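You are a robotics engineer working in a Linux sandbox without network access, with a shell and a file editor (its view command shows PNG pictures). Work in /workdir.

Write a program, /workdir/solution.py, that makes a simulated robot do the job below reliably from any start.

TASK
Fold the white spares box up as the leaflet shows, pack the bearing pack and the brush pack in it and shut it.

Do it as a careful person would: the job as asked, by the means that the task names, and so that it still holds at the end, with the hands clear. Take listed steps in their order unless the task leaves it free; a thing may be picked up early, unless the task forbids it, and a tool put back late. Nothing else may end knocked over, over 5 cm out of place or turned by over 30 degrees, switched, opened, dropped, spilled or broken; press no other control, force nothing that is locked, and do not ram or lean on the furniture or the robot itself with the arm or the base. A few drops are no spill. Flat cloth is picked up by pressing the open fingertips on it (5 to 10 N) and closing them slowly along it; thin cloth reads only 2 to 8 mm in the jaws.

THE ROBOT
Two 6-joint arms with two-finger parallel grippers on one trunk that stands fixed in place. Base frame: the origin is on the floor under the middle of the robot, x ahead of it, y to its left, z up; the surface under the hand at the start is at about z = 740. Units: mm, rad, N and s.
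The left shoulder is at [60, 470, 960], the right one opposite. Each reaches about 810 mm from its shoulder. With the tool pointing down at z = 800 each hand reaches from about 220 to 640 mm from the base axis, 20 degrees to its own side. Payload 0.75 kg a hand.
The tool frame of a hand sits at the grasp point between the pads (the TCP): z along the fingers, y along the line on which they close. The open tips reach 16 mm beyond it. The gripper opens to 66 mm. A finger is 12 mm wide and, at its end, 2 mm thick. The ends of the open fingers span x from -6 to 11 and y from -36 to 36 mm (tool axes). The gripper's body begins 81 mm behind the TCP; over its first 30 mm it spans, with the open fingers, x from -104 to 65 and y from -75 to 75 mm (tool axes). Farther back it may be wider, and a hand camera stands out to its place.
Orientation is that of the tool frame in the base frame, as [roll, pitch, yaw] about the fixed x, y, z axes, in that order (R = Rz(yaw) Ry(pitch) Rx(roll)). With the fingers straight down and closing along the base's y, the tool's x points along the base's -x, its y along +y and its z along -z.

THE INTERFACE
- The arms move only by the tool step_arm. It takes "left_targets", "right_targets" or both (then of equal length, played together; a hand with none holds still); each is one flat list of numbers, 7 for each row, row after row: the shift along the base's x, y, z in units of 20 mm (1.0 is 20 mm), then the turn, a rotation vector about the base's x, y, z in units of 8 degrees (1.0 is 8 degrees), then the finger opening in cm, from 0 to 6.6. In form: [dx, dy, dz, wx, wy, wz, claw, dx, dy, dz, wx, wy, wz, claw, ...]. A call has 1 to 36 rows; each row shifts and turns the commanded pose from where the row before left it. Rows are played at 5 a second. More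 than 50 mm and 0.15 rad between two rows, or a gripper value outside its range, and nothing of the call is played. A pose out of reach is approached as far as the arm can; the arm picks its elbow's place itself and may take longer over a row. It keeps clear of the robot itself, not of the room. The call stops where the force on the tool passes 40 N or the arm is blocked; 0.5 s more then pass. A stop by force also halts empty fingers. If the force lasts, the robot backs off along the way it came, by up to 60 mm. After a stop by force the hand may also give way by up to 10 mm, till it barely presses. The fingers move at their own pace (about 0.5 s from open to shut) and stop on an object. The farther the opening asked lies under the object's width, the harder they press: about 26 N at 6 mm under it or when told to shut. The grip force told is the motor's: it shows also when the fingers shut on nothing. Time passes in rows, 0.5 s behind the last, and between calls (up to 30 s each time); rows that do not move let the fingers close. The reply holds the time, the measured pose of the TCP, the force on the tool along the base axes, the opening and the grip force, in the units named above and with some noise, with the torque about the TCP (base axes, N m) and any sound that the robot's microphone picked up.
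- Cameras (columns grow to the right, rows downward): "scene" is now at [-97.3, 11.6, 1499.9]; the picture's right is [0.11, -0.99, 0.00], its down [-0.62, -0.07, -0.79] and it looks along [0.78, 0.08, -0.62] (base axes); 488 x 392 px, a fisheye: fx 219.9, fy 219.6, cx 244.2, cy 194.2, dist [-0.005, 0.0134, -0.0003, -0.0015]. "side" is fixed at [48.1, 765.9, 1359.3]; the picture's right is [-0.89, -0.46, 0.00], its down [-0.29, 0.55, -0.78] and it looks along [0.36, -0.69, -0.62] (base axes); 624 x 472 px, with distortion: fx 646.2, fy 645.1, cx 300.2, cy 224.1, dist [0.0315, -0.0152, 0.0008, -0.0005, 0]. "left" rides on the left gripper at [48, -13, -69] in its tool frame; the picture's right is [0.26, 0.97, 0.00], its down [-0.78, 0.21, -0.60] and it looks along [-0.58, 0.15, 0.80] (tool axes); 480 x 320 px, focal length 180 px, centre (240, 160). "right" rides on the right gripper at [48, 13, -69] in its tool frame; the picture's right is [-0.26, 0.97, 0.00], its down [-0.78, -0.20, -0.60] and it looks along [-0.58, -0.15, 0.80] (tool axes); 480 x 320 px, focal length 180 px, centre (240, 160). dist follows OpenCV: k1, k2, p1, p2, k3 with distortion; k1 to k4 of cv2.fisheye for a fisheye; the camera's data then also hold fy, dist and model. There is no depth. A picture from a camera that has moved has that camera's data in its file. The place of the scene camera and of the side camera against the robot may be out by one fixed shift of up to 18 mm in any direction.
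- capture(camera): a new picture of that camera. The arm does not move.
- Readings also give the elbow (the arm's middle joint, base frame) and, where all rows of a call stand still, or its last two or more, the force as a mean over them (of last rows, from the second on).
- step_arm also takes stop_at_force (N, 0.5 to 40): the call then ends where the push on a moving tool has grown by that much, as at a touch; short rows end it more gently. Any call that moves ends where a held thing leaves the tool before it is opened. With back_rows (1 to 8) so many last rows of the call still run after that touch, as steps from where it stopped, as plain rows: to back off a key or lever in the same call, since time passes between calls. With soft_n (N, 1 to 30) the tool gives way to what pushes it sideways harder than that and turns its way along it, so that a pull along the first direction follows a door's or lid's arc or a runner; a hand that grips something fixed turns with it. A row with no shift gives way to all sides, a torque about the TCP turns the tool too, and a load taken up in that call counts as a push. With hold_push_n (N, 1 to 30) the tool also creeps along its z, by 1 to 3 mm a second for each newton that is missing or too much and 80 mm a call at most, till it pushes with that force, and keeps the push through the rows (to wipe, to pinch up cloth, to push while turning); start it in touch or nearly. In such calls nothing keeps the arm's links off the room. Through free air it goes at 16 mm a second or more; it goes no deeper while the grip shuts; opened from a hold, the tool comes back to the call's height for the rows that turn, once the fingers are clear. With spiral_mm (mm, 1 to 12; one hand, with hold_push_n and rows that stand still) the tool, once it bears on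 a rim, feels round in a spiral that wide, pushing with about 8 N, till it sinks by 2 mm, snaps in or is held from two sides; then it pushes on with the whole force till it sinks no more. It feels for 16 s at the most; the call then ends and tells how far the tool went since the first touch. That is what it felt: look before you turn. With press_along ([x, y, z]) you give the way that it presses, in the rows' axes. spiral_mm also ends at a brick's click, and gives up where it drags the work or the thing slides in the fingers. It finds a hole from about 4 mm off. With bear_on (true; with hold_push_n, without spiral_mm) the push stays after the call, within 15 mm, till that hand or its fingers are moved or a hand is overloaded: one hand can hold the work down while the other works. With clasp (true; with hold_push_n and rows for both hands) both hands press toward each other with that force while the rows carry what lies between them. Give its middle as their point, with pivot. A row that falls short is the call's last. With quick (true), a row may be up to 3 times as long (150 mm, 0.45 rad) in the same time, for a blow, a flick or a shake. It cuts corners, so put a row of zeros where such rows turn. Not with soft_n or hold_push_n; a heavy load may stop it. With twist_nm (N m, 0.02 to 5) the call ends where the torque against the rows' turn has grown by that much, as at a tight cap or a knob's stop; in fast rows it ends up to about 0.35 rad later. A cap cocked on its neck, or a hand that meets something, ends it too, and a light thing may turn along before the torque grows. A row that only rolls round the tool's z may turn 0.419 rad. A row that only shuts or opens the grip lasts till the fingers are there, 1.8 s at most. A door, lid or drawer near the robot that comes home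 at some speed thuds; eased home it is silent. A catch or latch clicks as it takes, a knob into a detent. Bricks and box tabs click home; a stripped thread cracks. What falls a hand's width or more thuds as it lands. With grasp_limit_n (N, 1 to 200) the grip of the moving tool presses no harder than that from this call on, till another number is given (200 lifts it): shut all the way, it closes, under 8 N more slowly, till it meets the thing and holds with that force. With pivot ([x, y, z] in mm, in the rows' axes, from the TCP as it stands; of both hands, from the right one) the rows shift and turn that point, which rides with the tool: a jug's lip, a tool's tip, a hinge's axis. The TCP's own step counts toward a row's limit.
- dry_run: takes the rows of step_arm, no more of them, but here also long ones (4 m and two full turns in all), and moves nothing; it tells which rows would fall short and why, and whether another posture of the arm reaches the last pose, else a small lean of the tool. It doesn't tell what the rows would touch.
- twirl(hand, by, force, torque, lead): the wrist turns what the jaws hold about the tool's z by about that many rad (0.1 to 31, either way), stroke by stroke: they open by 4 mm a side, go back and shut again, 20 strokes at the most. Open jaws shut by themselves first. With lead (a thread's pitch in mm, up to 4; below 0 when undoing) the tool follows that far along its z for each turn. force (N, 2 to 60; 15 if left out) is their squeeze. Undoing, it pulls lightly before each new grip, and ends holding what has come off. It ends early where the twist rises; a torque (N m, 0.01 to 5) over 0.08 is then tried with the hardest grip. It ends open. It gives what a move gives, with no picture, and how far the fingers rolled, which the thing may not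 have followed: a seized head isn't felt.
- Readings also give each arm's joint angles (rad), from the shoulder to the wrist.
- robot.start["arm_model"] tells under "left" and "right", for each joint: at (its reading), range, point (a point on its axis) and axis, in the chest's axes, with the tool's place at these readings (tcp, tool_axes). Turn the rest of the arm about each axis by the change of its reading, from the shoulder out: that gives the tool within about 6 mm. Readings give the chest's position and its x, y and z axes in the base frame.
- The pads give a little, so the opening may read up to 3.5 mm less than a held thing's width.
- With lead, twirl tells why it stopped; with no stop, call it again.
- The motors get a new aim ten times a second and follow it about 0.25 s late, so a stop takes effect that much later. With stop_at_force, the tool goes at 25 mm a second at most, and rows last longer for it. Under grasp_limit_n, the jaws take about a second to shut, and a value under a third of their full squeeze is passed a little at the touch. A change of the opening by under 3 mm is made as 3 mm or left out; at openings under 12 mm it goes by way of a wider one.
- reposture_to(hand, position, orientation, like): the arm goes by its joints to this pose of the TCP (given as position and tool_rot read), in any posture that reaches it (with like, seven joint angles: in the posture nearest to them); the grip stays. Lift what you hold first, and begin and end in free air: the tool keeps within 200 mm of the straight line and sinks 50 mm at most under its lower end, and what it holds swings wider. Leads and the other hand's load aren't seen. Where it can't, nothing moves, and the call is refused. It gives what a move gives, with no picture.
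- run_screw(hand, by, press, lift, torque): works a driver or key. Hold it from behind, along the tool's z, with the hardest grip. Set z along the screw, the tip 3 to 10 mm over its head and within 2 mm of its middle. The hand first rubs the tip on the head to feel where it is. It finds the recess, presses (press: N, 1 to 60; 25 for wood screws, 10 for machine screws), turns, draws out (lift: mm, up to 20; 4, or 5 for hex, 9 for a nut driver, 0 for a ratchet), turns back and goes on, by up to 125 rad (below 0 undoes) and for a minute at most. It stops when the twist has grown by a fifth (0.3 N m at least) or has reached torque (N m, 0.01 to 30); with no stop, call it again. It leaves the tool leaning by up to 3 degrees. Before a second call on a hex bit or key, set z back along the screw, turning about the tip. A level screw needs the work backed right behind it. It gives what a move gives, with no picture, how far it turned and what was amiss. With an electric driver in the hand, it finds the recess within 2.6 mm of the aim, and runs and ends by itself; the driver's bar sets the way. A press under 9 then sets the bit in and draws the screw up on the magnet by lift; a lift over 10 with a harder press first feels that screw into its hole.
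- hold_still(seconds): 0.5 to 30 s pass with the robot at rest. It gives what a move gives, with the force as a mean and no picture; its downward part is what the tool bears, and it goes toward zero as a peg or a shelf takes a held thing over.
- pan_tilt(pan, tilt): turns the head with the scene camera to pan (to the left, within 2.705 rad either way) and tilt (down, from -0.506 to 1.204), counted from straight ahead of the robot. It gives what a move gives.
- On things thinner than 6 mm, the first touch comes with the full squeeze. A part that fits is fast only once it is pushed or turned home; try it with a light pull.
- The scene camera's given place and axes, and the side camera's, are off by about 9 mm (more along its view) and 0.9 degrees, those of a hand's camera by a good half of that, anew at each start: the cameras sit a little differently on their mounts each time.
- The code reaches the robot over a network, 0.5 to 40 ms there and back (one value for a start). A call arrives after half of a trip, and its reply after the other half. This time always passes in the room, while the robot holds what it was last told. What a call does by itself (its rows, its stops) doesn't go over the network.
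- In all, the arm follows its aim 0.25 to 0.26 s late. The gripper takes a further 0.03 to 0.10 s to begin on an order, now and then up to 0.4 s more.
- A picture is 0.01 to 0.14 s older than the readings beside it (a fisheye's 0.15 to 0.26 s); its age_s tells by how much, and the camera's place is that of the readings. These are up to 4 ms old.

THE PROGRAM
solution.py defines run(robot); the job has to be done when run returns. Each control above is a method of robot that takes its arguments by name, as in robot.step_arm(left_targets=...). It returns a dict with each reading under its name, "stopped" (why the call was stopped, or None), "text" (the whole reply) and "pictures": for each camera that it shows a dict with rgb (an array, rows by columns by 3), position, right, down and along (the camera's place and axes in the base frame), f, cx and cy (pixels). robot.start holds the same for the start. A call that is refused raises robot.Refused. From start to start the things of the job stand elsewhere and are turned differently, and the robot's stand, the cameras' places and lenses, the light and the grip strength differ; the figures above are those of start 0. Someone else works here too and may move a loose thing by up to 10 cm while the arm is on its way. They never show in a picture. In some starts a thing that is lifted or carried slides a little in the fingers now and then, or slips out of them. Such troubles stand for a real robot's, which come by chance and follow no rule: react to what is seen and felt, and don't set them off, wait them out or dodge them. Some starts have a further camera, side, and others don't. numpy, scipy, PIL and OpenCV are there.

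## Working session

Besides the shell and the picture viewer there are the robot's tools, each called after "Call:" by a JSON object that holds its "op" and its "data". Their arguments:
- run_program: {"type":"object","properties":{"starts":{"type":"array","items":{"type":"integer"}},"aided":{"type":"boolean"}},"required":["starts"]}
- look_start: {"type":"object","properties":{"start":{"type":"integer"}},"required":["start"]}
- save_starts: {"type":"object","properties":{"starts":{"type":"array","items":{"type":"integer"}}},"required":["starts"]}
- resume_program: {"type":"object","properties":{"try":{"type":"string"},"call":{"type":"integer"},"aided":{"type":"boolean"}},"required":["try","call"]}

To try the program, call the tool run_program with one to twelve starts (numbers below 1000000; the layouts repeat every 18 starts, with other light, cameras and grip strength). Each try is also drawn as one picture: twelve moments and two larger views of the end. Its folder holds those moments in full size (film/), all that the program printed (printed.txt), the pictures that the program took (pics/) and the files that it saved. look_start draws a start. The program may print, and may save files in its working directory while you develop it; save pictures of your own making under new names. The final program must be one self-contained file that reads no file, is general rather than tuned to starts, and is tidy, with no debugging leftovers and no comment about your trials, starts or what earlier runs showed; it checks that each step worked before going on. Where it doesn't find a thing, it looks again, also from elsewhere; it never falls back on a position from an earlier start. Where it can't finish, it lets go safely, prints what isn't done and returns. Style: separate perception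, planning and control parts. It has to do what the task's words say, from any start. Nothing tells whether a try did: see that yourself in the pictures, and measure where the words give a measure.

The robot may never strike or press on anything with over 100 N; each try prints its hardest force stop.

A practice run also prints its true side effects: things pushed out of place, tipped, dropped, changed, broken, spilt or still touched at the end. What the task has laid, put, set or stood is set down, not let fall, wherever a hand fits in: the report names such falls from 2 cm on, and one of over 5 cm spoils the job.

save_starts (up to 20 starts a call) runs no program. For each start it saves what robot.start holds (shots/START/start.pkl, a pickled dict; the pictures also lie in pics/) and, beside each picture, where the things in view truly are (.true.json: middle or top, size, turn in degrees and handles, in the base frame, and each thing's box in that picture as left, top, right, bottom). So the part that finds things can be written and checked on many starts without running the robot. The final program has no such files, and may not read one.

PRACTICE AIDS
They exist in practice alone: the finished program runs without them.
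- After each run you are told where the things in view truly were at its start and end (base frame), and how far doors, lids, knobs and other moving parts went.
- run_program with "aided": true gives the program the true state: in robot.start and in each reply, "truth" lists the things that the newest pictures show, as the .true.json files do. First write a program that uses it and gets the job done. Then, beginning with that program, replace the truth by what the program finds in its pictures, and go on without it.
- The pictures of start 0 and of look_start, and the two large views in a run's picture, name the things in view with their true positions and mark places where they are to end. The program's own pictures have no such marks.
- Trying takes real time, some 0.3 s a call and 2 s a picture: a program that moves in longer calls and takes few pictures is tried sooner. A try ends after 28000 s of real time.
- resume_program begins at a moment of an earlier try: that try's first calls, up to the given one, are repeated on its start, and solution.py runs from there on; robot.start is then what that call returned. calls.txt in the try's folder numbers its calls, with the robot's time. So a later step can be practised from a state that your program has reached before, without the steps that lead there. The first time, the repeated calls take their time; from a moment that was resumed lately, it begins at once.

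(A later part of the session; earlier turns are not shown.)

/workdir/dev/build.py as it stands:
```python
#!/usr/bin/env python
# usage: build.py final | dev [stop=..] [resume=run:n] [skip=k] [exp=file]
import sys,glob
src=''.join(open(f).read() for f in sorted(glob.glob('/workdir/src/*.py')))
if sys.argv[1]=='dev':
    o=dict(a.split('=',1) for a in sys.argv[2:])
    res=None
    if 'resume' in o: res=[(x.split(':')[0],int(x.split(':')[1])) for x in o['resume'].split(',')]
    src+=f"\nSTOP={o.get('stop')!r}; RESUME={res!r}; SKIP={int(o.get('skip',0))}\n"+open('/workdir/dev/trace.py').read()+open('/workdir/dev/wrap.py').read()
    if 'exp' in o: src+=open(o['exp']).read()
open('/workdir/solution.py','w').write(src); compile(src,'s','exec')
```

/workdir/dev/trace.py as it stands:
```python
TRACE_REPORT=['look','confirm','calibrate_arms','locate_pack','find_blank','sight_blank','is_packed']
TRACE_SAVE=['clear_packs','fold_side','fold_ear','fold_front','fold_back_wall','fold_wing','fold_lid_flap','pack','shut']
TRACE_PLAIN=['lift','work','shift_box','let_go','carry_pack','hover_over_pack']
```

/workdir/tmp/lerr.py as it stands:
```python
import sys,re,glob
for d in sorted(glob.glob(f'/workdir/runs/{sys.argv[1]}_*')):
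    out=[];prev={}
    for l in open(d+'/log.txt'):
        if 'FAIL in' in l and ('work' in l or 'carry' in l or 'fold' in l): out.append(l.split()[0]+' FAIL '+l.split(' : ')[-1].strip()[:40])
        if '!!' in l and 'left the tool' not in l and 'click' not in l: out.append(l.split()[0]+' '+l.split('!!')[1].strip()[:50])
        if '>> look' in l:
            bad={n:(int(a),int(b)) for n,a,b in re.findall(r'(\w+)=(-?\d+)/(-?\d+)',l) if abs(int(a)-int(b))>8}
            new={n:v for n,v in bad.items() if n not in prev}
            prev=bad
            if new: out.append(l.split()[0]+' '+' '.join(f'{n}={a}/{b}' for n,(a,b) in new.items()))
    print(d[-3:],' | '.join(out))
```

```bash
cd /workdir && cat src/c_control.py
```

```text
# ------------------------------------------------------------------------------------------------
# Control: soft arms with joint friction, moved along paths of true tool poses
# ------------------------------------------------------------------------------------------------

FRICTION_BAND = np.array([2.5, 20.5, 9.0, 3.0, 5.0, 3.0]) / 1000      # how far a joint trails
JOINT_STIFFNESS = np.array([165.0, 200.0, 350.0, 57.0, 130.0, 10.0]) * 1000     # N mm per rad
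ELBOW_LOAD, WRIST_LOAD, HAND_MOMENT = 8.7, 6.4, 490.0      # weight that the motors don't make up for
FRICTION_PUSH = 6.0      # what the joints' friction adds to the reading of a push
MAX_ROWS, ROW_SHIFT, ROW_TURN = 36, 48.0, 0.145


class Arm:
    """One arm: its readings, its calibration and the pose that it is believed to be told."""

    def __init__(self, side, reply):
        self.side = side
        self.calibration = np.zeros(len(CALIBRATION_SPREAD))
        self.read(reply)
        self.grip = min(self.width, 66.0)
        self.restart()

    def read(self, reply):
        side = self.side
        rough = np.array(reply[side + "_joint angles"])[[0, 1, 3, 4, 5, 6]] * JOINT_SIGNS[side]
        rotation = Rotation.from_euler("xyz", reply[side + "_tool_rot"]).as_matrix()
        fine = joint_angles(side, make_pose(rotation, reply[side + "_position"]), rough)
        self.q = fine if fine is not None and np.abs(fine - rough).max() < 0.03 else rough
        self.width = reply[side + "_width"]
        self.force = np.array(reply[side + "_force"])

    @property
    def pose(self):
        return true_tool_pose(self.side, self.q, self.calibration)

    @property
    def target(self):
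        return true_tool_pose(self.side, self.goal, self.calibration)

    @property
    def lag(self):
        return np.linalg.norm(tip_of(self.pose) - tip_of(self.target))

    def joints_for(self, pose, like=None):
        """The readings at which the tool truly has this pose; None where there are none."""
        shifted = make_pose(pose[:3, :3], pose[:3, 3] - self.calibration[12:15])
        q = joint_angles(self.side, shifted, like)
        if q is None:
            return None
        q = q - self.calibration[:6]
        return q if (q > JOINT_LOW).all() and (q < JOINT_HIGH).all() else None

    def command_for(self, q, drive, push):
        """The pose to command so that the joints come to q and the fingertips push as asked."""
        pose, axes, points = arm_chain(self.side, q)
        torque = np.cross(axes, tip_of(pose) - points) @ push
        levers = ELBOW_LOAD * (points[2] - np.vstack([points[:2], [points[2]] * 4])) \
            + WRIST_LOAD * (points[3] - points) + HAND_MOMENT * pose[:3, 2]
        torque += np.cross(axes, levers) @ Z
        return tool_pose(self.side, q + FRICTION_BAND * drive + torque / JOINT_STIFFNESS)

    def drive_along(self, q, direction):
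        """Which way each joint has to overcome its friction to shift the tool along direction."""
        pose, axes, points = arm_chain(self.side, q)
        jacobian = np.vstack([np.cross(axes, pose[:3, 3] - points).T, axes.T])
        return np.clip(np.linalg.lstsq(jacobian, np.r_[5 * unit(direction), 0, 0, 0], rcond=1e-5)[0] / 0.002, -1, 1)

    def rows_to(self, q, grip, push, drive):
        """Advances the goal by one step and gives the row that commands it."""
        self.goal, self.grip, self.push, self.drive, self.slack = q, grip, push, drive, False
        aim = self.command_for(q, self.drive, push)
        step, self.aim = step_between(self.aim, aim), aim
        return np.r_[step[:3] / 20, step[3:] / np.radians(8), min(grip, 66) / 10]

    def settle_aim(self, share):
        """Corrects the believed command by what the readings show in free air."""
        seen = self.command_for(self.q, self.drive, self.push)
        self.aim = nudged(self.aim, share * step_between(self.aim, seen))

    def trim_push(self):
        """Corrects the believed command by how much harder the hand presses than it is meant to."""
        way = unit(self.push)
        felt = way * (-self.force @ way - FRICTION_PUSH)
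        meant, made = (self.command_for(self.goal, self.drive, push) for push in (self.push, felt))
        self.aim = nudged(self.aim, step_between(meant, made))

    def restart(self):
        """Takes up the readings as the goal, as after a call that was cut short."""
        self.goal, self.push = self.q.copy(), np.zeros(3)
        self.slacken()

    def slacken(self):
        """Notes that the robot has dropped the command; the next row takes the goal and the push up again."""
        self.drive, self.slack = np.zeros(6), True
        self.aim = self.command_for(self.q, self.drive, np.zeros(3))


class Waypoint:
    """A true tool pose, with the opening and the push to have there; None keeps what was.

    speed is in mm a row. drag is the way that a pressing hand is to overcome its joints' friction.
    """

    def __init__(self, pose=None, grip=None, push=None, speed=30.0, by_joints=False, rows=1, drag=None, fixed=False):
        self.pose, self.grip, self.push, self.drag, self.fixed = pose, grip, push, drag, fixed
        self.speed, self.by_joints, self.rows = speed, by_joints, rows

    def changed(self, **values):
        point = copy.copy(self)
        vars(point).update(values)
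        return point

    def placed(self, frame):
        """The waypoint in the base frame, if it was given in this frame."""
        if self.fixed:
            return self
        return self.changed(pose=None if self.pose is None else frame @ self.pose,
                            push=None if self.push is None else frame[:3, :3] @ self.push)


class Hands:
    """Plays waypoints on both arms."""

    def __init__(self, robot):
        self.robot = robot
        self.arms = {side: Arm(side, robot.start) for side in SIDES}
        self.clicked = self.lost_hold = False

    def __getitem__(self, side):
        return self.arms[side]

    def move(self, free=True, options=None, **paths):
        """Moves the named hands through their waypoints together; tells if all rows were played."""
        holding = {side: Waypoint(rows=2) for side, arm in self.arms.items() if arm.slack and arm.push.any()}
        steps = {side: self.steps(self.arms[side], path) for side, path in {**holding, **paths}.items()}
        count = max(len(track) for track in steps.values())
        rows = {side: [] for side in steps}
        for index in range(count):
            new = {side: self.arms[side].rows_to(*track[min(index, len(track) - 1)])
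                   for side, track in steps.items()}
            parts = max(int(max(np.linalg.norm(row[:3]) * 20 / ROW_SHIFT,
                                np.linalg.norm(row[3:6]) * np.radians(8) / ROW_TURN)) + 1
                        for row in new.values())
            for side, row in new.items():
                rows[side] += [np.r_[row[:6] / parts, row[6]]] * parts
        done = self.play(rows, options or {})
        for side in paths:
            if not done:
                self.arms[side].restart()
            elif free:
                self.arms[side].settle_aim(0.6)
        return done

    def play(self, rows, options):
        for first in range(0, max(map(len, rows.values())), MAX_ROWS):
            targets = {side + "_targets": np.ravel(track[first:first + MAX_ROWS]).tolist()
                       for side, track in rows.items()}
            try:
                reply = self.robot.step_arm(**targets, **options)
            except self.robot.Refused:
                return False
            self.take_in(reply)
            if reply["stopped"]:
                for arm in self.arms.values():
                    arm.slacken()
            if reply["stopped"] or "out of reach" in reply["text"]:
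                return False
        return True

    def wait(self, seconds):
        self.take_in(self.robot.hold_still(seconds=seconds))

    def take_in(self, reply):
        for arm in self.arms.values():
            arm.read(reply)
        self.clicked |= "click" in reply["text"]
        self.lost_hold = "left the tool" in reply["text"]

    @staticmethod
    def steps(arm, path):
        """One (joints, opening, push) for each row along the waypoints."""
        q, grip, push, drive = arm.goal, arm.grip, arm.push, arm.drive
        steps = []
        for point in path if isinstance(path, list) else [path]:
            start = true_tool_pose(arm.side, q, arm.calibration)
            end = start if point.pose is None else point.pose
            step = step_between(start, end)
            first_grip, grip = grip, grip if point.grip is None else point.grip
            first_push, push = push, push if point.push is None else np.asarray(point.push, float)
            first, last = q, arm.joints_for(end, None if point.by_joints else q)
            if last is None:
                raise Failure(f"the {arm.side} hand can't reach {end[:3, 3].round()}")
            swing = np.abs(last - first).max() if point.by_joints else np.linalg.norm(step[3:])
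            count = int(np.ceil(max(point.rows, np.linalg.norm(step[:3]) / point.speed, swing / 0.12)))
            first_drive = drive
            for share in np.arange(1, count + 1) / count:
                before = q
                if point.by_joints:
                    q = between(first, last, share)
                else:
                    q = arm.joints_for(nudged(start, share * step), q)
                if q is None:
                    raise Failure(f"the {arm.side} hand can't get to {end[:3, 3].round()}")
                if point.drag is None:
                    drive = np.clip(drive + (q - before) / 0.002, -1, 1)
                else:
                    drive = between(first_drive, arm.drive_along(last, point.drag), share)
                steps.append((q, between(first_grip, grip, share), between(first_push, push, share), drive))
        return steps

    def close_in(self, side, tolerance=1.5, tries=3):
        """Repeats a hand's last goal until the readings agree with it."""
        arm = self.arms[side]
        for _ in range(tries):
            if arm.lag <= tolerance:
                return
            arm.drive = np.clip(arm.drive + (arm.goal - arm.q) / 0.002, -1, 1)
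            self.move(**{side: Waypoint()})
```

```bash
cd /workdir && python dev/build.py dev && echo ok
```

```text
ok
```

Call:
{"op": "run_program", "data": {"starts": [203,204,209,213], "aided": true}}

```text
start 203: the program ran to its end; ended at 1436 s after 680 calls; force stops 0; side effects: none; picture: runs/073_start203/film.png
truly, at the start (base frame, mm): white spares box middle [464.0, 157.0, 741.0], turned 9.0 degrees; bearing pack middle [294.0, -107.0, 748.0], turned -16.0 degrees; white spares box inside top [463.0, 158.0, 743.0], turned 9.0 degrees; brush pack middle [549.0, -115.0, 748.0], turned -26.0 degrees; white spares box left side middle [356.0, 139.0, 741.0], turned to 0.0 degrees (shut 90.0, open 0.0); white spares box left back ear middle [339.0, 245.0, 741.0], turned to 0.0 degrees (shut 90.0, open 0.0); white spares box left front ear middle [374.0, 33.0, 741.0], turned to -0.0 degrees (shut 90.0, open 0.0); white spares box back wall middle [446.0, 265.0, 741.0], turned to -0.0 degrees (shut 90.0, open 0.0); white spares box front wall middle [482.0, 49.0, 741.0], turned to -0.0 degrees (shut 90.0, open 0.0); white spares box inner wall middle [492.0, -12.0, 741.0], turned to 0.0 degrees (shut 90.0, open 0.0); white spares box left lid wing middle [331.0, 354.0, 741.0], turned to 0.0 degrees (shut 90.0, open 0.0); white spares box wall top middle [487.0, 18.0, 741.0], turned to 0.0 degrees (shut 90.0, open 0.0); white spares box lid middle [429.0, 367.0, 741.0], turned to 0.0 degrees (shut 90.0, open 0.0); white spares box right side middle [571.0, 175.0, 741.0], turned to 0.0 degrees (shut 90.0, open 0.0); white spares box right back ear middle [554.0, 281.0, 741.0], turned to 0.0 degrees (shut 90.0, open 0.0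); white spares box right front ear middle [589.0, 69.0, 741.0], turned to -0.0 degrees (shut 90.0, open 0.0)
truly, at the end (base frame, mm): white spares box middle [386.0, -27.0, 741.0], turned 0.0 degrees; bearing pack middle [389.0, -50.0, 751.0], turned 2.0 degrees; white spares box inside top [386.0, -26.0, 743.0], turned 0.0 degrees; brush pack middle [381.0, 8.0, 751.0], turned 1.0 degrees; white spares box wall top middle [386.0, -106.0, 797.0], turned to 87.6 degrees (shut 90.0, open 0.0); white spares box left front ear middle [334.0, -106.0, 769.0], turned to 89.6 degrees (shut 90.0, open 0.0); white spares box front wall middle [386.0, -109.0, 769.0], turned to 89.5 degrees (shut 90.0, open 0.0); white spares box inner wall middle [386.0, -102.0, 770.0], turned to 91.6 degrees (shut 90.0, open 0.0); white spares box lid flap middle [386.0, -98.0, 770.0], turned to 86.3 degrees (shut 90.0, open 0.0); white spares box left back ear middle [333.0, 51.0, 769.0], turned to 89.5 degrees (shut 90.0, open 0.0); white spares box back wall middle [385.0, 55.0, 769.0], turned to 87.8 degrees (shut 90.0, open 0.0); white spares box right back ear middle [437.0, 52.0, 769.0], turned to 89.5 degrees (shut 90.0, open 0.0); white spares box left side middle [304.0, -28.0, 769.0], turned to 89.7 degrees (shut 90.0, open 0.0); white spares box left lid wing middle [310.0, -24.0, 773.0], turned to 93.6 degrees (shut 90.0, open 0.0); white spares box lid middle [386.0, -20.0, 795.0], turned to 93.5 degrees (shut 90.0, open 0.0)
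truly, parts that move: white spares box left side turns from 90 (shut) to 0 (open) degrees: 0 at the start, 0 to 143.3 on the way, 89.7 at the end; white spares box left back ear turns from 90 (shut) to 0 (open) degrees: 0 at the start, -19.5 to 149.7 on the way, 89.5 at the end; white spares box left front ear turns from 90 (shut) to 0 (open) degrees: -0 at the start, -19.5 to 150 on the way, 89.6 at the end; white spares box back wall turns from 90 (shut) to 0 (open) degrees: -0 at the start, -1.9 to 90.5 on the way, 87.8 at the end; white spares box front wall turns from 90 (shut) to 0 (open) degrees: -0 at the start, -0.2 to 90.5 on the way, 89.5 at the end; white spares box inner wall turns from 90 (shut) to 0 (open) degrees: 0 at the start, 0 to 132.9 on the way, 91.6 at the end; white spares box left lid wing turns from 90 (shut) to 0 (open) degrees: 0 at the start, 0 to 157.9 on the way, 93.6 at the end; white spares box wall top turns from 90 (shut) to 0 (open) degrees: 0 at the start, -0.3 to 89.4 on the way, 87.6 at the end
The box is folded, packed and shut.

start 204: the program ran to its end; ended at 1530 s after 698 calls; force stops 0; side effects: none; picture: runs/073_start204/film.png
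truly, at the start (base frame, mm): white spares box middle [321.0, 182.0, 741.0], turned 12.0 degrees; bearing pack middle [273.0, -161.0, 748.0], turned 5.0 degrees; white spares box inside top [321.0, 183.0, 743.0], turned 12.0 degrees; brush pack middle [328.0, -88.0, 748.0], turned 12.0 degrees; white spares box right side middle [428.0, 205.0, 741.0], turned to -0.0 degrees (shut 90.0, open 0.0); white spares box right back ear middle [405.0, 310.0, 741.0], turned to 0.0 degrees (shut 90.0, open 0.0); leaflet middle [687.0, 264.0, 873.0], turned -73.0 degrees; white spares box back wall middle [298.0, 288.0, 741.0], turned to -0.0 degrees (shut 90.0, open 0.0); white spares box right front ear middle [450.0, 99.0, 741.0], turned to -0.0 degrees (shut 90.0, open 0.0); white spares box right lid wing middle [371.0, 414.0, 741.0], turned to 0.0 degrees (shut 90.0, open 0.0); white spares box front wall middle [344.0, 75.0, 741.0], turned to -0.0 degrees (shut 90.0, open 0.0); white spares box lid middle [276.0, 390.0, 741.0], turned to -0.0 degrees (shut 90.0, open 0.0); white spares box inner wall middle [357.0, 15.0, 741.0], turned to -0.0 degrees (shut 90.0, open 0.0); white spares box wall top middle [351.0, 45.0, 741.0], turned to -0.0 degrees (shut 90.0, open 0.0); white spares box left side middle [214.0, 158.0, 741.0], turned to -0.0 degrees (shut 90.0, open 0.0); white spares box left back ear middle [192.0, 264.0, 741.0], turned to 0.0 degrees (shut 90.0, open 0.0)
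truly, at the end (base frame, mm): white spares box middle [373.0, -36.0, 741.0], turned -1.0 degrees; bearing pack middle [375.0, -58.0, 751.0], turned 0.0 degrees; brush pack middle [369.0, -1.0, 751.0], turned 0.0 degrees; white spares box wall top middle [372.0, -115.0, 797.0], turned to 87.8 degrees (shut 90.0, open 0.0); white spares box left front ear middle [320.0, -114.0, 769.0], turned to 89.6 degrees (shut 90.0, open 0.0); white spares box front wall middle [372.0, -118.0, 769.0], turned to 89.5 degrees (shut 90.0, open 0.0); white spares box inner wall middle [372.0, -111.0, 770.0], turned to 91.5 degrees (shut 90.0, open 0.0); white spares box lid flap middle [372.0, -107.0, 770.0], turned to 86.2 degrees (shut 90.0, open 0.0); white spares box right front ear middle [424.0, -116.0, 769.0], turned to 89.6 degrees (shut 90.0, open 0.0); white spares box left back ear middle [323.0, 43.0, 769.0], turned to 89.5 degrees (shut 90.0, open 0.0); white spares box back wall middle [375.0, 46.0, 769.0], turned to 87.8 degrees (shut 90.0, open 0.0); white spares box left side middle [292.0, -35.0, 769.0], turned to 89.6 degrees (shut 90.0, open 0.0); white spares box lid middle [374.0, -29.0, 795.0], turned to 93.6 degrees (shut 90.0, open 0.0); white spares box left lid wing middle [298.0, -31.0, 773.0], turned to 93.6 degrees (shut 90.0, open 0.0); white spares box right back ear middle [427.0, 41.0, 769.0], turned to 89.5 degrees (shut 90.0, open 0.0); leaflet middle [687.0, 264.0, 873.0], turned -73.0 degrees
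truly, parts that move: white spares box right side turns from 90 (shut) to 0 (open) degrees: -0 at the start, -0 to 140.4 on the way, 89.6 at the end; white spares box right back ear turns from 90 (shut) to 0 (open) degrees: 0 at the start, -11.8 to 151.7 on the way, 89.5 at the end; white spares box back wall turns from 90 (shut) to 0 (open) degrees: -0 at the start, -2.1 to 90.5 on the way, 87.8 at the end; white spares box right front ear turns from 90 (shut) to 0 (open) degrees: -0 at the start, -11.8 to 150.1 on the way, 89.6 at the end; white spares box right lid wing turns from 90 (shut) to 0 (open) degrees: 0 at the start, 0 to 155.7 on the way, 92.3 at the end; white spares box front wall turns from 90 (shut) to 0 (open) degrees: -0 at the start, -0.2 to 90.5 on the way, 89.5 at the end; white spares box lid turns from 90 (shut) to 0 (open) degrees: -0 at the start, -4.2 to 93.6 on the way, 93.6 at the end; white spares box inner wall turns from 90 (shut) to 0 (open) degrees: -0 at the start, -0 to 125.1 on the way, 91.5 at the end
The box is folded, packed and shut.

start 209: the program ran to its end; ended at 1471 s after 674 calls; force stops 0; side effects: none; picture: runs/073_start209/film.png
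truly, at the start (base frame, mm): white spares box middle [442.0, 63.0, 741.0], turned -8.0 degrees; bearing pack middle [268.0, -186.0, 748.0], turned 13.0 degrees; white spares box inside top [442.0, 64.0, 743.0], turned -8.0 degrees; brush pack middle [393.0, -234.0, 748.0], turned -9.0 degrees; white spares box left side middle [334.0, 78.0, 741.0], turned to -0.0 degrees (shut 90.0, open 0.0); white spares box left back ear middle [350.0, 185.0, 741.0], turned to 0.0 degrees (shut 90.0, open 0.0); white spares box left front ear middle [319.0, -28.0, 741.0], turned to -0.0 degrees (shut 90.0, open 0.0); white spares box back wall middle [458.0, 171.0, 741.0], turned to -0.0 degrees (shut 90.0, open 0.0); white spares box inner wall middle [417.0, -106.0, 741.0], turned to -0.0 degrees (shut 90.0, open 0.0); white spares box front wall middle [426.0, -46.0, 741.0], turned to -0.0 degrees (shut 90.0, open 0.0); white spares box wall top middle [422.0, -76.0, 741.0], turned to -0.0 degrees (shut 90.0, open 0.0); white spares box left lid wing middle [376.0, 291.0, 741.0], turned to 0.0 degrees (shut 90.0, open 0.0); white spares box right side middle [550.0, 47.0, 741.0], turned to -0.0 degrees (shut 90.0, open 0.0); white spares box lid middle [473.0, 274.0, 741.0], turned to 0.0 degrees (shut 90.0, open 0.0); white spares box right back ear middle [566.0, 153.0, 741.0], turned to 0.0 degrees (shut 90.0, open 0.0); white spares box right front ear middle [534.0, -60.0, 741.0], turned to -0.0 degrees (shut 90.0, open 0.0)
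truly, at the end (base frame, mm): white spares box middle [388.0, -21.0, 741.0], turned 0.0 degrees; bearing pack middle [391.0, -41.0, 751.0], turned 0.0 degrees; white spares box inside top [388.0, -19.0, 743.0], turned 0.0 degrees; brush pack middle [385.0, 15.0, 751.0], turned 0.0 degrees; white spares box wall top middle [388.0, -99.0, 797.0], turned to 88.9 degrees (shut 90.0, open 0.0); white spares box left front ear middle [335.0, -99.0, 769.0], turned to 89.6 degrees (shut 90.0, open 0.0); white spares box front wall middle [388.0, -103.0, 769.0], turned to 89.5 degrees (shut 90.0, open 0.0); white spares box inner wall middle [388.0, -95.0, 769.0], turned to 90.3 degrees (shut 90.0, open 0.0); white spares box lid flap middle [388.0, -91.0, 767.0], turned to 85.2 degrees (shut 90.0, open 0.0); white spares box right front ear middle [440.0, -99.0, 769.0], turned to 89.6 degrees (shut 90.0, open 0.0); white spares box left back ear middle [336.0, 58.0, 769.0], turned to 89.5 degrees (shut 90.0, open 0.0); white spares box back wall middle [388.0, 62.0, 769.0], turned to 87.9 degrees (shut 90.0, open 0.0); white spares box right back ear middle [440.0, 58.0, 769.0], turned to 89.6 degrees (shut 90.0, open 0.0); white spares box left side middle [306.0, -20.0, 769.0], turned to 89.7 degrees (shut 90.0, open 0.0); white spares box lid middle [388.0, -14.0, 793.0], turned to 94.6 degrees (shut 90.0, open 0.0); white spares box left lid wing middle [312.0, -16.0, 772.0], turned to 91.9 degrees (shut 90.0, open 0.0)
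truly, parts that move: white spares box left side turns from 90 (shut) to 0 (open) degrees: -0 at the start, -0 to 145.1 on the way, 89.7 at the end; white spares box left back ear turns from 90 (shut) to 0 (open) degrees: 0 at the start, -24.7 to 152.7 on the way, 89.5 at the end; white spares box left front ear turns from 90 (shut) to 0 (open) degrees: -0 at the start, -24.7 to 149.7 on the way, 89.6 at the end; white spares box back wall turns from 90 (shut) to 0 (open) degrees: -0 at the start, -2 to 90.5 on the way, 87.9 at the end; white spares box inner wall turns from 90 (shut) to 0 (open) degrees: -0 at the start, -0 to 129.1 on the way, 90.3 at the end; white spares box front wall turns from 90 (shut) to 0 (open) degrees: -0 at the start, -0.2 to 90.5 on the way, 89.5 at the end; white spares box wall top turns from 90 (shut) to 0 (open) degrees: -0 at the start, -0 to 90.7 on the way, 88.9 at the end; white spares box left lid wing turns from 90 (shut) to 0 (open) degrees: 0 at the start, 0 to 154.5 on the way, 91.9 at the end
The box is folded, packed and shut.

start 213: the program ran to its end; ended at 1607 s after 751 calls; force stops 0; side effects: none; picture: runs/073_start213/film.png
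truly, at the start (base frame, mm): white spares box middle [443.0, 40.0, 741.0], turned -16.0 degrees; bearing pack middle [360.0, -247.0, 748.0], turned -7.0 degrees; white spares box inside top [443.0, 42.0, 743.0], turned -16.0 degrees; brush pack middle [476.0, -201.0, 748.0], turned 30.0 degrees; white spares box inner wall middle [395.0, -124.0, 741.0], turned to -0.0 degrees (shut 90.0, open 0.0); white spares box wall top middle [404.0, -94.0, 741.0], turned to -0.0 degrees (shut 90.0, open 0.0); white spares box front wall middle [412.0, -65.0, 741.0], turned to -0.0 degrees (shut 90.0, open 0.0); white spares box left side middle [338.0, 71.0, 741.0], turned to -0.0 degrees (shut 90.0, open 0.0); white spares box right front ear middle [518.0, -93.0, 741.0], turned to -0.0 degrees (shut 90.0, open 0.0); white spares box left front ear middle [308.0, -33.0, 741.0], turned to -0.0 degrees (shut 90.0, open 0.0); white spares box left back ear middle [368.0, 174.0, 741.0], turned to 0.0 degrees (shut 90.0, open 0.0); white spares box back wall middle [473.0, 145.0, 741.0], turned to -0.0 degrees (shut 90.0, open 0.0); white spares box left lid wing middle [409.0, 276.0, 741.0], turned to 0.0 degrees (shut 90.0, open 0.0); white spares box right side middle [548.0, 10.0, 741.0], turned to -0.0 degrees (shut 90.0, open 0.0); white spares box lid middle [502.0, 245.0, 741.0], turned to 0.0 degrees (shut 90.0, open 0.0); white spares box right back ear middle [577.0, 113.0, 741.0], turned to 0.0 degrees (shut 90.0, open 0.0)
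truly, at the end (base frame, mm): white spares box middle [392.0, -31.0, 741.0], turned 0.0 degrees; bearing pack middle [394.0, -51.0, 751.0], turned 1.0 degrees; white spares box inside top [392.0, -29.0, 743.0], turned 0.0 degrees; brush pack middle [388.0, 6.0, 751.0], turned -1.0 degrees; white spares box wall top middle [391.0, -109.0, 797.0], turned to 89.2 degrees (shut 90.0, open 0.0); white spares box left front ear middle [339.0, -109.0, 769.0], turned to 89.6 degrees (shut 90.0, open 0.0); white spares box front wall middle [391.0, -112.0, 769.0], turned to 89.5 degrees (shut 90.0, open 0.0); white spares box inner wall middle [391.0, -105.0, 769.0], turned to 90.1 degrees (shut 90.0, open 0.0); white spares box lid flap middle [391.0, -101.0, 768.0], turned to 85.6 degrees (shut 90.0, open 0.0); white spares box right front ear middle [444.0, -109.0, 769.0], turned to 89.6 degrees (shut 90.0, open 0.0); white spares box left back ear middle [340.0, 48.0, 769.0], turned to 89.9 degrees (shut 90.0, open 0.0); white spares box back wall middle [392.0, 52.0, 769.0], turned to 87.9 degrees (shut 90.0, open 0.0); white spares box left side middle [310.0, -30.0, 769.0], turned to 89.7 degrees (shut 90.0, open 0.0); white spares box left lid wing middle [316.0, -26.0, 772.0], turned to 91.9 degrees (shut 90.0, open 0.0); white spares box lid middle [392.0, -24.0, 794.0], turned to 94.2 degrees (shut 90.0, open 0.0); white spares box right back ear middle [445.0, 47.0, 769.0], turned to 89.7 degrees (shut 90.0, open 0.0)
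truly, parts that move: white spares box inner wall turns from 90 (shut) to 0 (open) degrees: -0 at the start, -0.1 to 123.7 on the way, 90.1 at the end; white spares box wall top turns from 90 (shut) to 0 (open) degrees: -0 at the start, -0.1 to 91.1 on the way, 89.2 at the end; white spares box front wall turns from 90 (shut) to 0 (open) degrees: -0 at the start, -0.1 to 90.5 on the way, 89.5 at the end; white spares box left side turns from 90 (shut) to 0 (open) degrees: -0 at the start, -0 to 143.5 on the way, 89.7 at the end; white spares box right front ear turns from 90 (shut) to 0 (open) degrees: -0 at the start, -9.6 to 149.8 on the way, 89.6 at the end; white spares box left front ear turns from 90 (shut) to 0 (open) degrees: -0 at the start, -19.8 to 148.9 on the way, 89.6 at the end; white spares box left back ear turns from 90 (shut) to 0 (open) degrees: 0 at the start, -19.8 to 152.8 on the way, 89.9 at the end; white spares box back wall turns from 90 (shut) to 0 (open) degrees: -0 at the start, -2.2 to 90.5 on the way, 87.9 at the end
The box is folded, packed and shut.
```

```bash
cd /workdir && for r in 066 067 068 069 070 071 073; do grep -H '!!' runs/${r}_*/log.txt 2>/dev/null | grep -v "left the tool\|click" | sed -E 's/runs\///; s/\/log.txt//; s/ (L|R|LF|RF|LB|RB|F|T|I)=-?[0-9]+(\/-?[0-9]+)?//g' | cut -c1-220; done | head -40; python tmp/lerr.py 073
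```

```text
070_start188:#108 t170 r247    !! stopped in row 3 (left hand): the force on the tool passed its limit at 40 N (the readings are from after the stop); the commanded pose is now the measured one
203 #668 B=78/88 | #673 LW=81/94 | #679 RW=57/94
204 #359 T=0/40 I=111/73 | #692 LB=80/90 | #697 RW=54/92
209 #596 FAIL the right hand doesn't hold what it shou | #667 LW=81/92 | #673 LB=80/90 RW=54/95
213 #408 T=0/40 I=109/72 | #744 LW=81/92 | #750 RW=57/94
```

```bash
cd /workdir && cat src/e_job.py
```

```text
# ------------------------------------------------------------------------------------------------
# The job: looking, acting and checking, step by step
# ------------------------------------------------------------------------------------------------

HEAD_PAN, HEAD_TILT = 0.15, 0.85
# For each look at the flat blank: the distance, the tool's lean, swing and roll, and the spot on the blank.
CALIBRATION_LOOKS = ((350, 5, 0, 60, 30), (260, 12, 0, 50, 60), (220, 30, 20, -60, -60), (220, 30, -20, -10, 100),
                     (210, 5, 15, 40, -100), (210, 35, 0, 80, 0), (190, 10, -15, 10, -80))
PACK_PLACES = {"bearing pack": -16.0, "brush pack": 39.0}
LOCKED_FOLDS = {"front wall": 90, "wall top": 87, "inner wall": 92, "left side": 90, "right side": 89,
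                "left front ear": 90, "right front ear": 90}
WINGS, LID_STATION = ("left lid wing", "right lid wing"), (385, 30)
NIP_TILTS = (-2.8, -1.8, -3.8, -2.8, -1.0, -4.6)
TRIES = 6


class Job:
    def __init__(self, robot):
        self.robot = robot
        self.hands = Hands(robot)
        self.planner = Planner(self.hands)
        self.box = None
        self.locked = {}
        self.trail = 3.0
        self.scene_pose = None

    # Moving

    def play(self, move, frame):
        """Plays a move, given in this frame; where sliding jaws lose what they touch, it is taken up again."""
        paths = {side: [point.placed(frame) for point in path] for side, path in move.paths.items()}
        options = {"grasp_limit_n": move.squeeze} if move.squeeze else None
        for _ in range(TRIES):
            if self.hands.move(move.free, options, **paths):
                return
            if not (move.sliding and self.hands.lost_hold):
                break
        if not move.hard:
            raise Failure("a move was stopped")

    def perform(self, moves, frame=None):
        """Plays a manoeuvre, given in this frame or else in the box's, and checks it move by move."""
        for move in moves:
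            if move.when and not move.when(self.hands):
                continue
            self.play(move, self.box.pose if frame is None else frame)
            for side in move.paths:
                arm = self.hands[side]
                if move.exact:
                    arm.settle_aim(0.8)
                    self.hands.close_in(side)
                if move.lag and arm.lag > move.lag:
                    raise Failure(f"the {side} hand met something")
                if move.width and not move.width[0] <= arm.width <= move.width[1]:
                    raise Failure(f"the {side} hand doesn't hold what it should")
                if move.trim:
                    arm.trim_push()
                if move.confirm:
                    self.confirm(side)
            if move.wait:
                self.hands.wait(move.wait)

    def go_to_rest(self, *sides):
        for side in sorted(sides, key=lambda side: -tip_of(self.hands[side].target)[2]):
            if np.linalg.norm(step_between(self.hands[side].target, RESTS[side].pose)) > 3:
                self.perform(rest(side), np.eye(4))

    def draw_back(self, side):
        """Opens the jaws where they hold something, and takes the hand to its rest by the first way that is free."""
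        arm = self.hands[side]
        if tip_of(arm.pose)[2] < TABLE_Z + 230:
            opening = 66 if arm.width > 6 else arm.width + 16 if arm.width > 0.5 else 0
            self.hands.move(False, **{side: Waypoint(grip=opening, rows=3)})
            arm.restart()
            along, home = arm.pose[:3, 2], unit((SHOULDERS[side] - arm.pose[:3, 3]) * [1, 1, 0])
            for way in (unit(Z - along) * 100, -along * 80, Z * 70, Z * 40 + home * 60):
                point = shifted(Waypoint(arm.pose), way)
                if arm.joints_for(point.pose, arm.q) is not None and self.hands.move(**{side: point}):
                    break
        self.go_to_rest(side)

    def let_go(self):
        """Takes the pressure off and draws the hands back, the upper one first."""
        self.hands.move(False, **{side: Waypoint(push=np.zeros(3), rows=2) for side in SIDES})
        for side in 2 * sorted(SIDES, key=lambda side: -tip_of(self.hands[side].pose)[2]):
            with contextlib.suppress(Failure):
                self.draw_back(side)

    def try_to(self, action):
        """Runs an action; where it fails, lets go and gives the reason."""
        try:
            action()
        except Failure as failure:
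            self.let_go()
            return failure
        return None

    # Looking

    def view(self, camera):
        picture = self.robot.capture(camera=camera)["pictures"][camera]
        pose = self.scene_pose
        if camera != "scene":
            pose = true_camera_pose(camera, self.hands[camera].q, self.hands[camera].calibration)
        view = View(picture, pose, self.planner.table)
        if self.scene_pose is None:
            return view
        view.balance_on(self.box)
        for side in SIDES:
            blocks = hand_blocks(side, self.hands[side].width)
            view.blank_out(apply(self.hands[side].pose, block_points(blocks[5:] if side == camera else blocks)))
        return view

    def view_from(self, choices, targets):
        """A view of the targets from the best of these (side, tool pose) that a hand gets to, and that hand."""
        for side, pose in itertools.islice(self.planner.good_viewpoints(choices, self.box, targets), 0, 15, 5):
            self.go_to_rest(other(side))
            moves = [by(side, Waypoint(pose, 66, by_joints=True), free=True)]
            if self.try_to(lambda: self.perform(moves, np.eye(4))) is None:
                return self.view(side), side
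        raise Failure("no hand gets a view of the box")

    def find_blank(self):
        """Looks for the flat blank with the head, turning it further if need be."""
        start = Box(flat_pose(420, 100, 0, TABLE_Z))
        for pan in (HEAD_PAN, HEAD_PAN + 0.5, HEAD_PAN - 0.5):
            self.robot.pan_tilt(pan=pan, tilt=HEAD_TILT)
            view = self.view("scene")
            self.box, match = find_box(view, start, np.radians(np.arange(-180, 180, 4)))
            if match > 0.45:
                self.planner.table = Table(view, self.box)
                return
        raise Failure("the flat box isn't to be seen")

    def sight_blank(self, side, look, first, doubt):
        """Shows the blank to a hand's camera; gives the sighting, or None if the blank doesn't fit."""
        distance, lean, swing, roll, spot = look
        sign = 1 if side == "left" else -1
        foci = [apply(self.box.pose, (x, spot + 40 * sign + y, 0))
                for x in (-90, -40, 10) for y in range(-160, 161, 40)]
        choices = [(side, pose) for focus in foci
                   for pose in self.planner.viewpoints(side, [distance], [lean], [roll * sign], focus, swing * sign)]
        try:
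            view, box = self.view_from(choices, self.box.rim_points())[0], self.box
        except Failure:
            return None
        if first:
            box = find_box(view, box, yaw_of(box.pose) + np.radians(np.arange(-15, 16, 3)))[0]
        fit = Fit([view], box, 1e-3, {}, 14 if first else 8)
        if not fit.good(doubt):
            return None
        return side, self.hands[side].q.copy(), inverse(box.pose) @ view.pose, fit.camera_information()

    def calibrate_arms(self, doubt):
        """Learns where the hands truly are from looks at the flat blank; tells if it lay still."""
        self.find_blank()
        before, sightings = self.box.pose, []
        for side in SIDES:
            for look in CALIBRATION_LOOKS:
                sighting = self.sight_blank(side, look, all(seen[0] != side for seen in sightings), doubt)
                if sighting:
                    sightings.append(sighting)
                    pose, calibrations, misses = calibrate(
                        sightings, self.box.pose, {name: self.hands[name].calibration for name in SIDES})
                    self.box = Box(pose)
                    for name in SIDES:
                        self.hands[name].calibration = calibrations[name]
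            self.go_to_rest(side)
        known = self.box
        self.find_blank()
        moved = np.linalg.norm(step_between(before, self.box.pose) * [1, 1, 1, 100, 100, 100]) > 12
        if moved or any(sum(seen[0] == side for seen in sightings) < 4 for side in SIDES) or misses.max() > 12:
            return False
        view = self.view("scene")
        view.pose = nudged(view.pose, np.r_[known.pose[:3, 3] - self.box.pose[:3, 3], 0, 0, 0])
        self.box = known
        Fit([view], known, 1e-3, {}, 6)
        self.scene_pose = view.pose
        view.balance_on(known)
        self.planner.table = Table(view, known)
        return True

    def get_bearings(self):
        self.hands.move(**{side: RESTS[side].changed(grip=66) for side in SIDES})
        if not any(self.calibrate_arms(doubt) for doubt in (0.4, 0.55, 0.7)):
            raise Failure("the hands' cameras can't make out the flat box")

    def close_view(self, names, sides=SIDES, distance=250):
        """A view of the box from one of these hands, with the named panels well in it, and that hand."""
        everything = self.box.rim_points()
        special = self.box.rim_points(names) if names else everything
        targets = np.vstack([everything[::3], special[np.linspace(0, len(special) - 1, 200).astype(int)]])
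        choices = [(side, pose) for side in sides for pose in self.planner.viewpoints(
            side, (distance, distance + 70), (0, 12, 24, 36), range(-180, 180, 20), targets.mean(0))]
        return self.view_from(choices, targets)

    def fit_box(self, views, unsure, place_spread):
        """Fits the box to the views; unsure gives a range for each fold that may lie anywhere in it.

        Gives the fit, and how clearly the least clear of those folds is seen.
        """
        spreads = {**dict.fromkeys(self.loose_folds(), 2.5), **dict.fromkeys(unsure, 4.0)}
        box, lead = self.box, np.inf
        for _ in range(2):
            box = before = Box(Fit(views, box, place_spread, spreads, 0.4 * len(views)).box.pose, box.angles)
            if unsure:
                angles, lead = best_folds(views, box, unsure)
                box = box.folded(angles)
            if all(abs(box.angles[name] - before.angles[name]) < 10 for name in unsure):
                break
        return Fit(views, box, 4, spreads, 0.4 * len(views)), lead

    def loose_folds(self):
        return [name for name, angle in self.box.angles.items() if angle and name not in self.locked]

    def look(self, unsure=None, thorough=False):
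        """Brings the box's place and folds up to date; searches the table if it isn't where it was.

        The other hand looks too where a view is unclear or shows something unexpected, and at the raised lid.
        """
        unsure = {name: limits for name, limits in (unsure or {}).items() if name not in self.locked}
        raised = bool(unsure) and 17 < self.lid_angle() < 120
        distance = 340 if raised else 250
        for attempt in range(3):
            if attempt:
                self.go_to_rest(*SIDES)
                view = self.view("scene")
                self.box = find_box(view, self.box, yaw_of(self.box.pose) + np.radians(np.arange(-48, 49, 4)))[0]
                self.box = Box(self.fit_box([view], unsure, 8)[0].box.pose, self.box.angles)
            view, side = self.close_view(list(unsure), SIDES, distance + 40 * attempt)
            fit, lead = self.fit_box([view], unsure, 12)
            surprising = any(abs(fit.box.angles[name] - self.box.angles[name]) > 7 for name in unsure)
            if fit.agreeing > fit.opposing and (thorough or raised or surprising or lead < 20 or not fit.good()):
                self.box = Box(fit.box.pose, self.box.angles)
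                fit, lead = self.fit_box([view, self.close_view(list(unsure), [other(side)], distance)[0]], unsure, 5)
            if fit.good(0.4 + 0.15 * attempt):
                self.box = fit.box
                return
        raise Failure("the box can't be made out")

    def confirm(self, side):
        """Checks from a hovering hand that the box is still in its place, and corrects that place."""
        view, spreads = self.view(side), dict.fromkeys(self.loose_folds(), 1.5)
        camera, allowed = view.pose, 30 if self.hands[other(side)].push.any() else 15
        for place_spread in (2.5, 6):
            view.pose = camera
            fit = Fit([view], self.box, place_spread, spreads, 0.7)
            if fit.good() or place_spread < 6 and fit.opposing <= max(allowed, 1.5 * fit.agreeing):
                break
        else:
            raise Failure("the box isn't where it was")
        if fit.good() and self.hands[side].grip > 20:
            spot = np.r_[tip_of(self.hands[side].pose)[:2], TABLE_Z]
            self.box = Box(fit.seen_from(view, camera, spot), self.box.angles)

    def locate_pack(self, name):
        """A pack's rough pose, from the head or else from the right hand flown over the table."""
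        table = self.planner.table
        bounds = (table.near - 60, table.right - 20), (760, 450)
        self.go_to_rest(*SIDES)
        pose = find_pack(self.view("scene"), name, *bounds, 3.0)
        for y in (-300, -150, 0):
            if pose is None:
                self.perform([by("right", aim((360, y, 980), slanted(X, 12), X, grip=66, by_joints=True), free=True)],
                             np.eye(4))
                pose = find_pack(self.view("right"), name, *bounds, 2.0)
        if pose is None:
            raise Failure(f"the {name} isn't to be seen")
        return pose

    # Placing the box

    def raised_sides(self):
        """The x of each side wall that stands up."""
        return [PANELS[name].hinge[0] for name in ("left side", "right side") if self.box.angles[name] > 70]

    def shift_box(self, goal):
        """Carries the box toward a pose, or drags it and learns how far it trails the fingertips."""
        spots, manoeuvre = [(x, y) for x in self.raised_sides() for y in (0, 35, -35)], carry_box
        way = unit(goal[:3, 3] - self.box.pose[:3, 3] + 1e-3 * X)
        if not spots:
            spots, manoeuvre = [(0, 40), (0, -40), (-40, 60), (40, 60), (-40, -60), (40, -60)], slide_blank
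            goal = nudged(goal, np.r_[self.trail * way, 0, 0, 0])
        for share in (1, 0.5):
            motion = nudged(np.eye(4), share * step_between(np.eye(4), inverse(self.box.pose) @ goal))
            moves = self.planner.choose((manoeuvre(side, spot, flip, motion) for spot in spots
                                         for side in SIDES for flip in (1, -1)), self.box.pose, 3)
            if moves:
                break
        else:
            raise Failure("the box is out of reach")
        self.go_to_rest(other(next(iter(moves[0].paths))))
        failure = self.try_to(lambda: self.perform(moves))
        expected = self.box.pose if failure else self.box.pose @ motion
        self.box = Box(expected, self.box.angles)
        self.look()
        if manoeuvre is slide_blank and not failure:
            self.trail = np.clip((expected[:3, 3] - self.box.pose[:3, 3]) @ way, 0, 20)

    def place_for(self, variants, wish, needs=()):
        """Brings the box to where one of the manoeuvres is possible, and gives that one."""
        for _ in range(TRIES):
            moves = self.planner.stands_well(self.box, needs) and self.planner.choose(variants, self.box.pose)
            if moves:
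                return moves
            yaw_deg = np.degrees(yaw_of(self.box.pose))
            goal = None if self.raised_sides() else self.planner.station(variants, self.box, wish, needs, [yaw_deg])
            if goal is None:
                goal = self.planner.station(variants, self.box, wish, needs, [0, 10, -10, 20, -20, 30, -30])
            if goal is None:
                raise Failure("there is no place on the table where the hands can do it")
            self.try_to(self.clear_packs)
            self.shift_box(goal)
        raise Failure("the box doesn't get to its place")

    def work(self, variants, wish, needs=()):
        moves = self.place_for(variants, wish, needs)
        self.go_to_rest(other(next(iter(moves[0].paths))))
        self.perform(moves)

    def achieve(self, what, done, attempt, unsure):
        """Repeats an attempt till a look shows that it has worked."""
        trouble = "it didn't stay"
        for count in range(TRIES):
            if done():
                return
            trouble = self.try_to(lambda: attempt(count)) or trouble
            self.look(unsure)
            if unsure and not done():
                self.look(unsure, thorough=True)
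        if not done():
            raise Failure(f"{what}: {trouble}")

    # The steps

    def lift(self, name, wish, top_deg=45, least_deg=12):
        flap = FLAPS[name]
        edge = flap.place(15 - flap.depth, 0)[:2]

        def attempt(count):
            top = top_deg - self.box.angles[name] / 2
            self.work([lift_flap(flap, flip, NIP_TILTS[count], top) for flip in self.flips(flap)], wish, [edge])
            self.box = self.box.folded({name: top_deg / 2})

        self.achieve(f"the {name} doesn't lift", lambda: self.box.angles[name] > least_deg, attempt, {name: (0, 51)})

    @staticmethod
    def flips(flap):
        return (-1, 1) if flap.inward[0] < 0 else (1, -1)

    def set_crease(self, name, wanted_deg, slack_deg, limit_deg, variants, wish):
        """Bends a panel by one of variants(angle); each time as much farther as it has stayed short, up to a limit."""
        top = wanted_deg / CREASE_KEEPS

        def attempt(count):
            nonlocal top
            short = wanted_deg - self.box.angles[name]
            if short < 20:
                top = min(top + (short - 3) / CREASE_KEEPS, limit_deg)
            self.work(variants(top), wish)
            ears = {ear: -7 for ear, panel in PANELS.items() if panel.parent == name}
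            self.box = self.box.folded({name: wanted_deg, **ears})

        self.achieve(f"the {name} doesn't stay up", lambda: self.box.angles[name] > wanted_deg - slack_deg,
                     attempt, {name: (0, CREASE_KEEPS * limit_deg + 7)})

    def fold_side(self, name):
        def variants(top_deg):
            return [fold_flap(FLAPS[name], flip, self.box.angles[name], top_deg) for flip in self.flips(FLAPS[name])]

        self.lift(name, (400, 85))
        self.set_crease(name, 86, 10, 150, variants, (400, 85))

    def fold_ear(self, name, wish, wanted_deg):
        def attempt(count):
            flips = (1, -1) if "front" in name else (-1, 1)
            top = wanted_deg / CREASE_KEEPS + 4 * count
            self.work([turn_ear(name, flip, self.box.angles[name], top) for flip in flips], wish)
            self.box = self.box.folded({name: wanted_deg})

        self.achieve(f"the {name} doesn't stay in", lambda: self.box.angles[name] > wanted_deg - 8,
                     attempt, {name: (-51, 111)})

    def fold_front(self):
        def attempt(count):
            self.hands.clicked = False
            try:
                self.work([close_front(self.box.angles)], (400, 25))
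            finally:
                if self.hands.clicked:
                    self.locked = LOCKED_FOLDS
                    self.box = self.box.folded(LOCKED_FOLDS)

        self.achieve("the front wall doesn't lock", lambda: self.locked, attempt,
                     {"front wall": (0, 92), "inner wall": (8, 112)})

    def fold_back_wall(self):
        def attempt(count):
            self.work([raise_back_wall(self.box.angles)], LID_STATION)
            self.box = self.box.folded({"back wall": 41, "lid": 4, "lid flap": 28})

        self.lift("lid flap", (392, -130), 52, 18)
        self.achieve("the back wall doesn't come up", lambda: self.box.angles["back wall"] > 30,
                     attempt, {"back wall": (0, 66), "lid": (-9, 45)})

    def fold_wing(self, name):
        def attempt(count):
            self.work([turn_wing(name, self.box.angles, flip, slant_deg)
                       for slant_deg in (22, 15) for flip in (-1, 1)], LID_STATION)
            self.box = self.box.folded({name: 62})

        def variants(top_deg):
            return [crimp_wing(name, self.box.angles, flip, top_deg) for flip in (-1, 1)]

        self.achieve(f"the {name} doesn't come up", lambda: self.box.angles[name] > 52, attempt, {name: (0, 76)})
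        self.set_crease(name, 95, 6, 168, variants, LID_STATION)

    def fold_lid_flap(self):
        def variants(top_deg):
            return [turn_lid_flap(self.box.angles, lean_deg, top_deg) for lean_deg in (20, 10)]

        self.set_crease("lid flap", 70, 8, 125, variants, LID_STATION)

    def fold_box(self):
        for side in SIDES:
            self.fold_side(f"{side} side")
        self.lift("inner wall", (400, -30), 52, 20)
        for side in SIDES:
            self.fold_ear(f"{side} front ear", (400, -30), 89)
        for side in SIDES:
            self.fold_ear(f"{side} back ear", (400, 30), 92)
        self.fold_front()
        self.fold_back_wall()
        for name in WINGS:
            self.fold_wing(name)
        self.fold_lid_flap()

    def carry_pack(self, name, pose, goals, height):
        """Follows a pack with the right hand's camera till it lies under the hand, then moves it to a goal."""
        for _ in range(TRIES):
            hold, goal = self.planner.pack_hold(name, pose, goals, height)
            self.perform(hover_over(pose, hold), np.eye(4))
            seen = find_pack(self.view("right"), name, pose[:2, 3] - 170, pose[:2, 3] + 170, 1.0, pose[2, 3])
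            if seen is None:
                raise Failure(f"the {name} isn't where it was")
            step, pose = step_between(pose, turned_like(seen, pose)), turned_like(seen, pose)
            if np.linalg.norm(step[:3]) < 14 and abs(step[5]) < 0.2:
                try:
                    return self.perform(move_pack(name, pose, goal, hold, height), np.eye(4))
                except Failure:
                    self.put_back(name, pose, hold, height)
                    raise
        raise Failure(f"the {name} doesn't lie still")

    def put_back(self, name, pose, hold, height):
        """Sets a pack that is still in the jaws down where it came from."""
        arm, (least, most) = self.hands["right"], holding(name)
        if arm.grip < least < arm.width < most:
            up = shifted(Waypoint(arm.pose), max(TABLE_Z + height + 7 - tip_of(arm.pose)[2], 0) * Z)
            self.perform(set_pack(name, [up], pose, hold, height), np.eye(4))

    def clear_packs(self):
        """Lays the packs aside where they would be in the way of the folding."""
        table = self.planner.table
        if self.box.angles["back wall"] > 17:
            return
        aside = max(table.right + 80, -370)
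        places = [flat_pose(x, aside, yaw, TABLE_Z)
                  for x in np.arange(max(table.near + 70, 320), 610, 35) for yaw in (0, -0.4, 0.4)]
        for _ in range(2 * TRIES):
            poses = {name: self.locate_pack(name) for name in PACK_SIZES}
            waiting = [name for name in poses if poses[name][1, 3] > aside + 45]
            if not waiting:
                return
            name = min(waiting, key=lambda name: poses[name][0, 3])
            pose, (second,) = poses.pop(name), poses.values()
            free = [place for place in places if np.linalg.norm(place[:2, 3] - second[:2, 3]) > 120]
            self.try_to(lambda: self.carry_pack(name, pose, free, LOW_CARRY))
        raise Failure("the packs can't be laid aside")

    def is_packed(self, name):
        """Whether a pack lies on the box's floor; where it is at the box, a hand looks closer."""
        pose, middle = self.locate_pack(name), self.box.pose[:2, 3]
        if np.linalg.norm(pose[:2, 3] - middle) < 130:
            closer = find_pack(self.close_view(["floor"])[0], name, middle - 130, middle + 130, 1.5, TABLE_Z + BOARD)
            pose = pose if closer is None else closer
        corners = apply(inverse(self.box.pose) @ pose, cuboid_corners(PACK_SIZES[name]))
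        return np.abs(corners[:, :2]).max() < 70

    def pack(self, name):
        def attempt(count):
            farthest = flat_pose(0, max(PACK_PLACES.values()), 0, BOARD)
            self.place_for([hover_over(farthest, hold) + set_pack(name, [], farthest, hold, HIGH_CARRY)
                            for hold in itertools.product((0, 8), (1, -1))], (385, -30))
            pose = self.locate_pack(name)
            goal = self.box.pose @ flat_pose(0, PACK_PLACES[name], 0, BOARD)
            self.carry_pack(name, pose, [goal], HIGH_CARRY)

        self.achieve(f"the {name} doesn't get into the box", lambda: self.is_packed(name), attempt, {})

    def lid_angle(self):
        return self.box.angles["back wall"] + self.box.angles["lid"]

    def shut(self):
        def attempt(count):
            if self.lid_angle() > 160:
                self.work([press_lid(side, flip) for side in SIDES for flip in (1, -1)], (385, -30))
            else:
                self.work([shut_lid(self.box.angles)], (385, -30))
            self.box = self.box.folded({"back wall": 88, "lid": 93, "lid flap": 88})

        self.achieve("the lid doesn't stay shut", lambda: self.lid_angle() > 169, attempt,
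                     {"back wall": (26, 92), "lid": (-8, 96)})
        for name in WINGS:
            self.look({name: (-21, 96)})
            if self.box.angles[name] < 25:
                raise Failure(f"the {name} sticks out")

    def stages(self):
        return [("finding the box", self.get_bearings), ("laying the packs aside", self.clear_packs),
                ("folding the box", self.fold_box),
                *((f"packing the {name}", lambda name=name: self.pack(name)) for name in PACK_SIZES),
                ("shutting the box", self.shut), ("drawing the hands back", lambda: self.go_to_rest(*SIDES))]

    def do_all(self):
        stages = self.stages()
        for index, (_, stage) in enumerate(stages):
            try:
                stage()
            except (Failure, self.robot.Refused) as failure:
                print(f"Not done: {', '.join(name for name, _ in stages[index:])} ({failure}).")
                self.let_go()
                return
        print("The box is folded, packed and shut.")


def run(robot):
    Job(robot).do_all()
```

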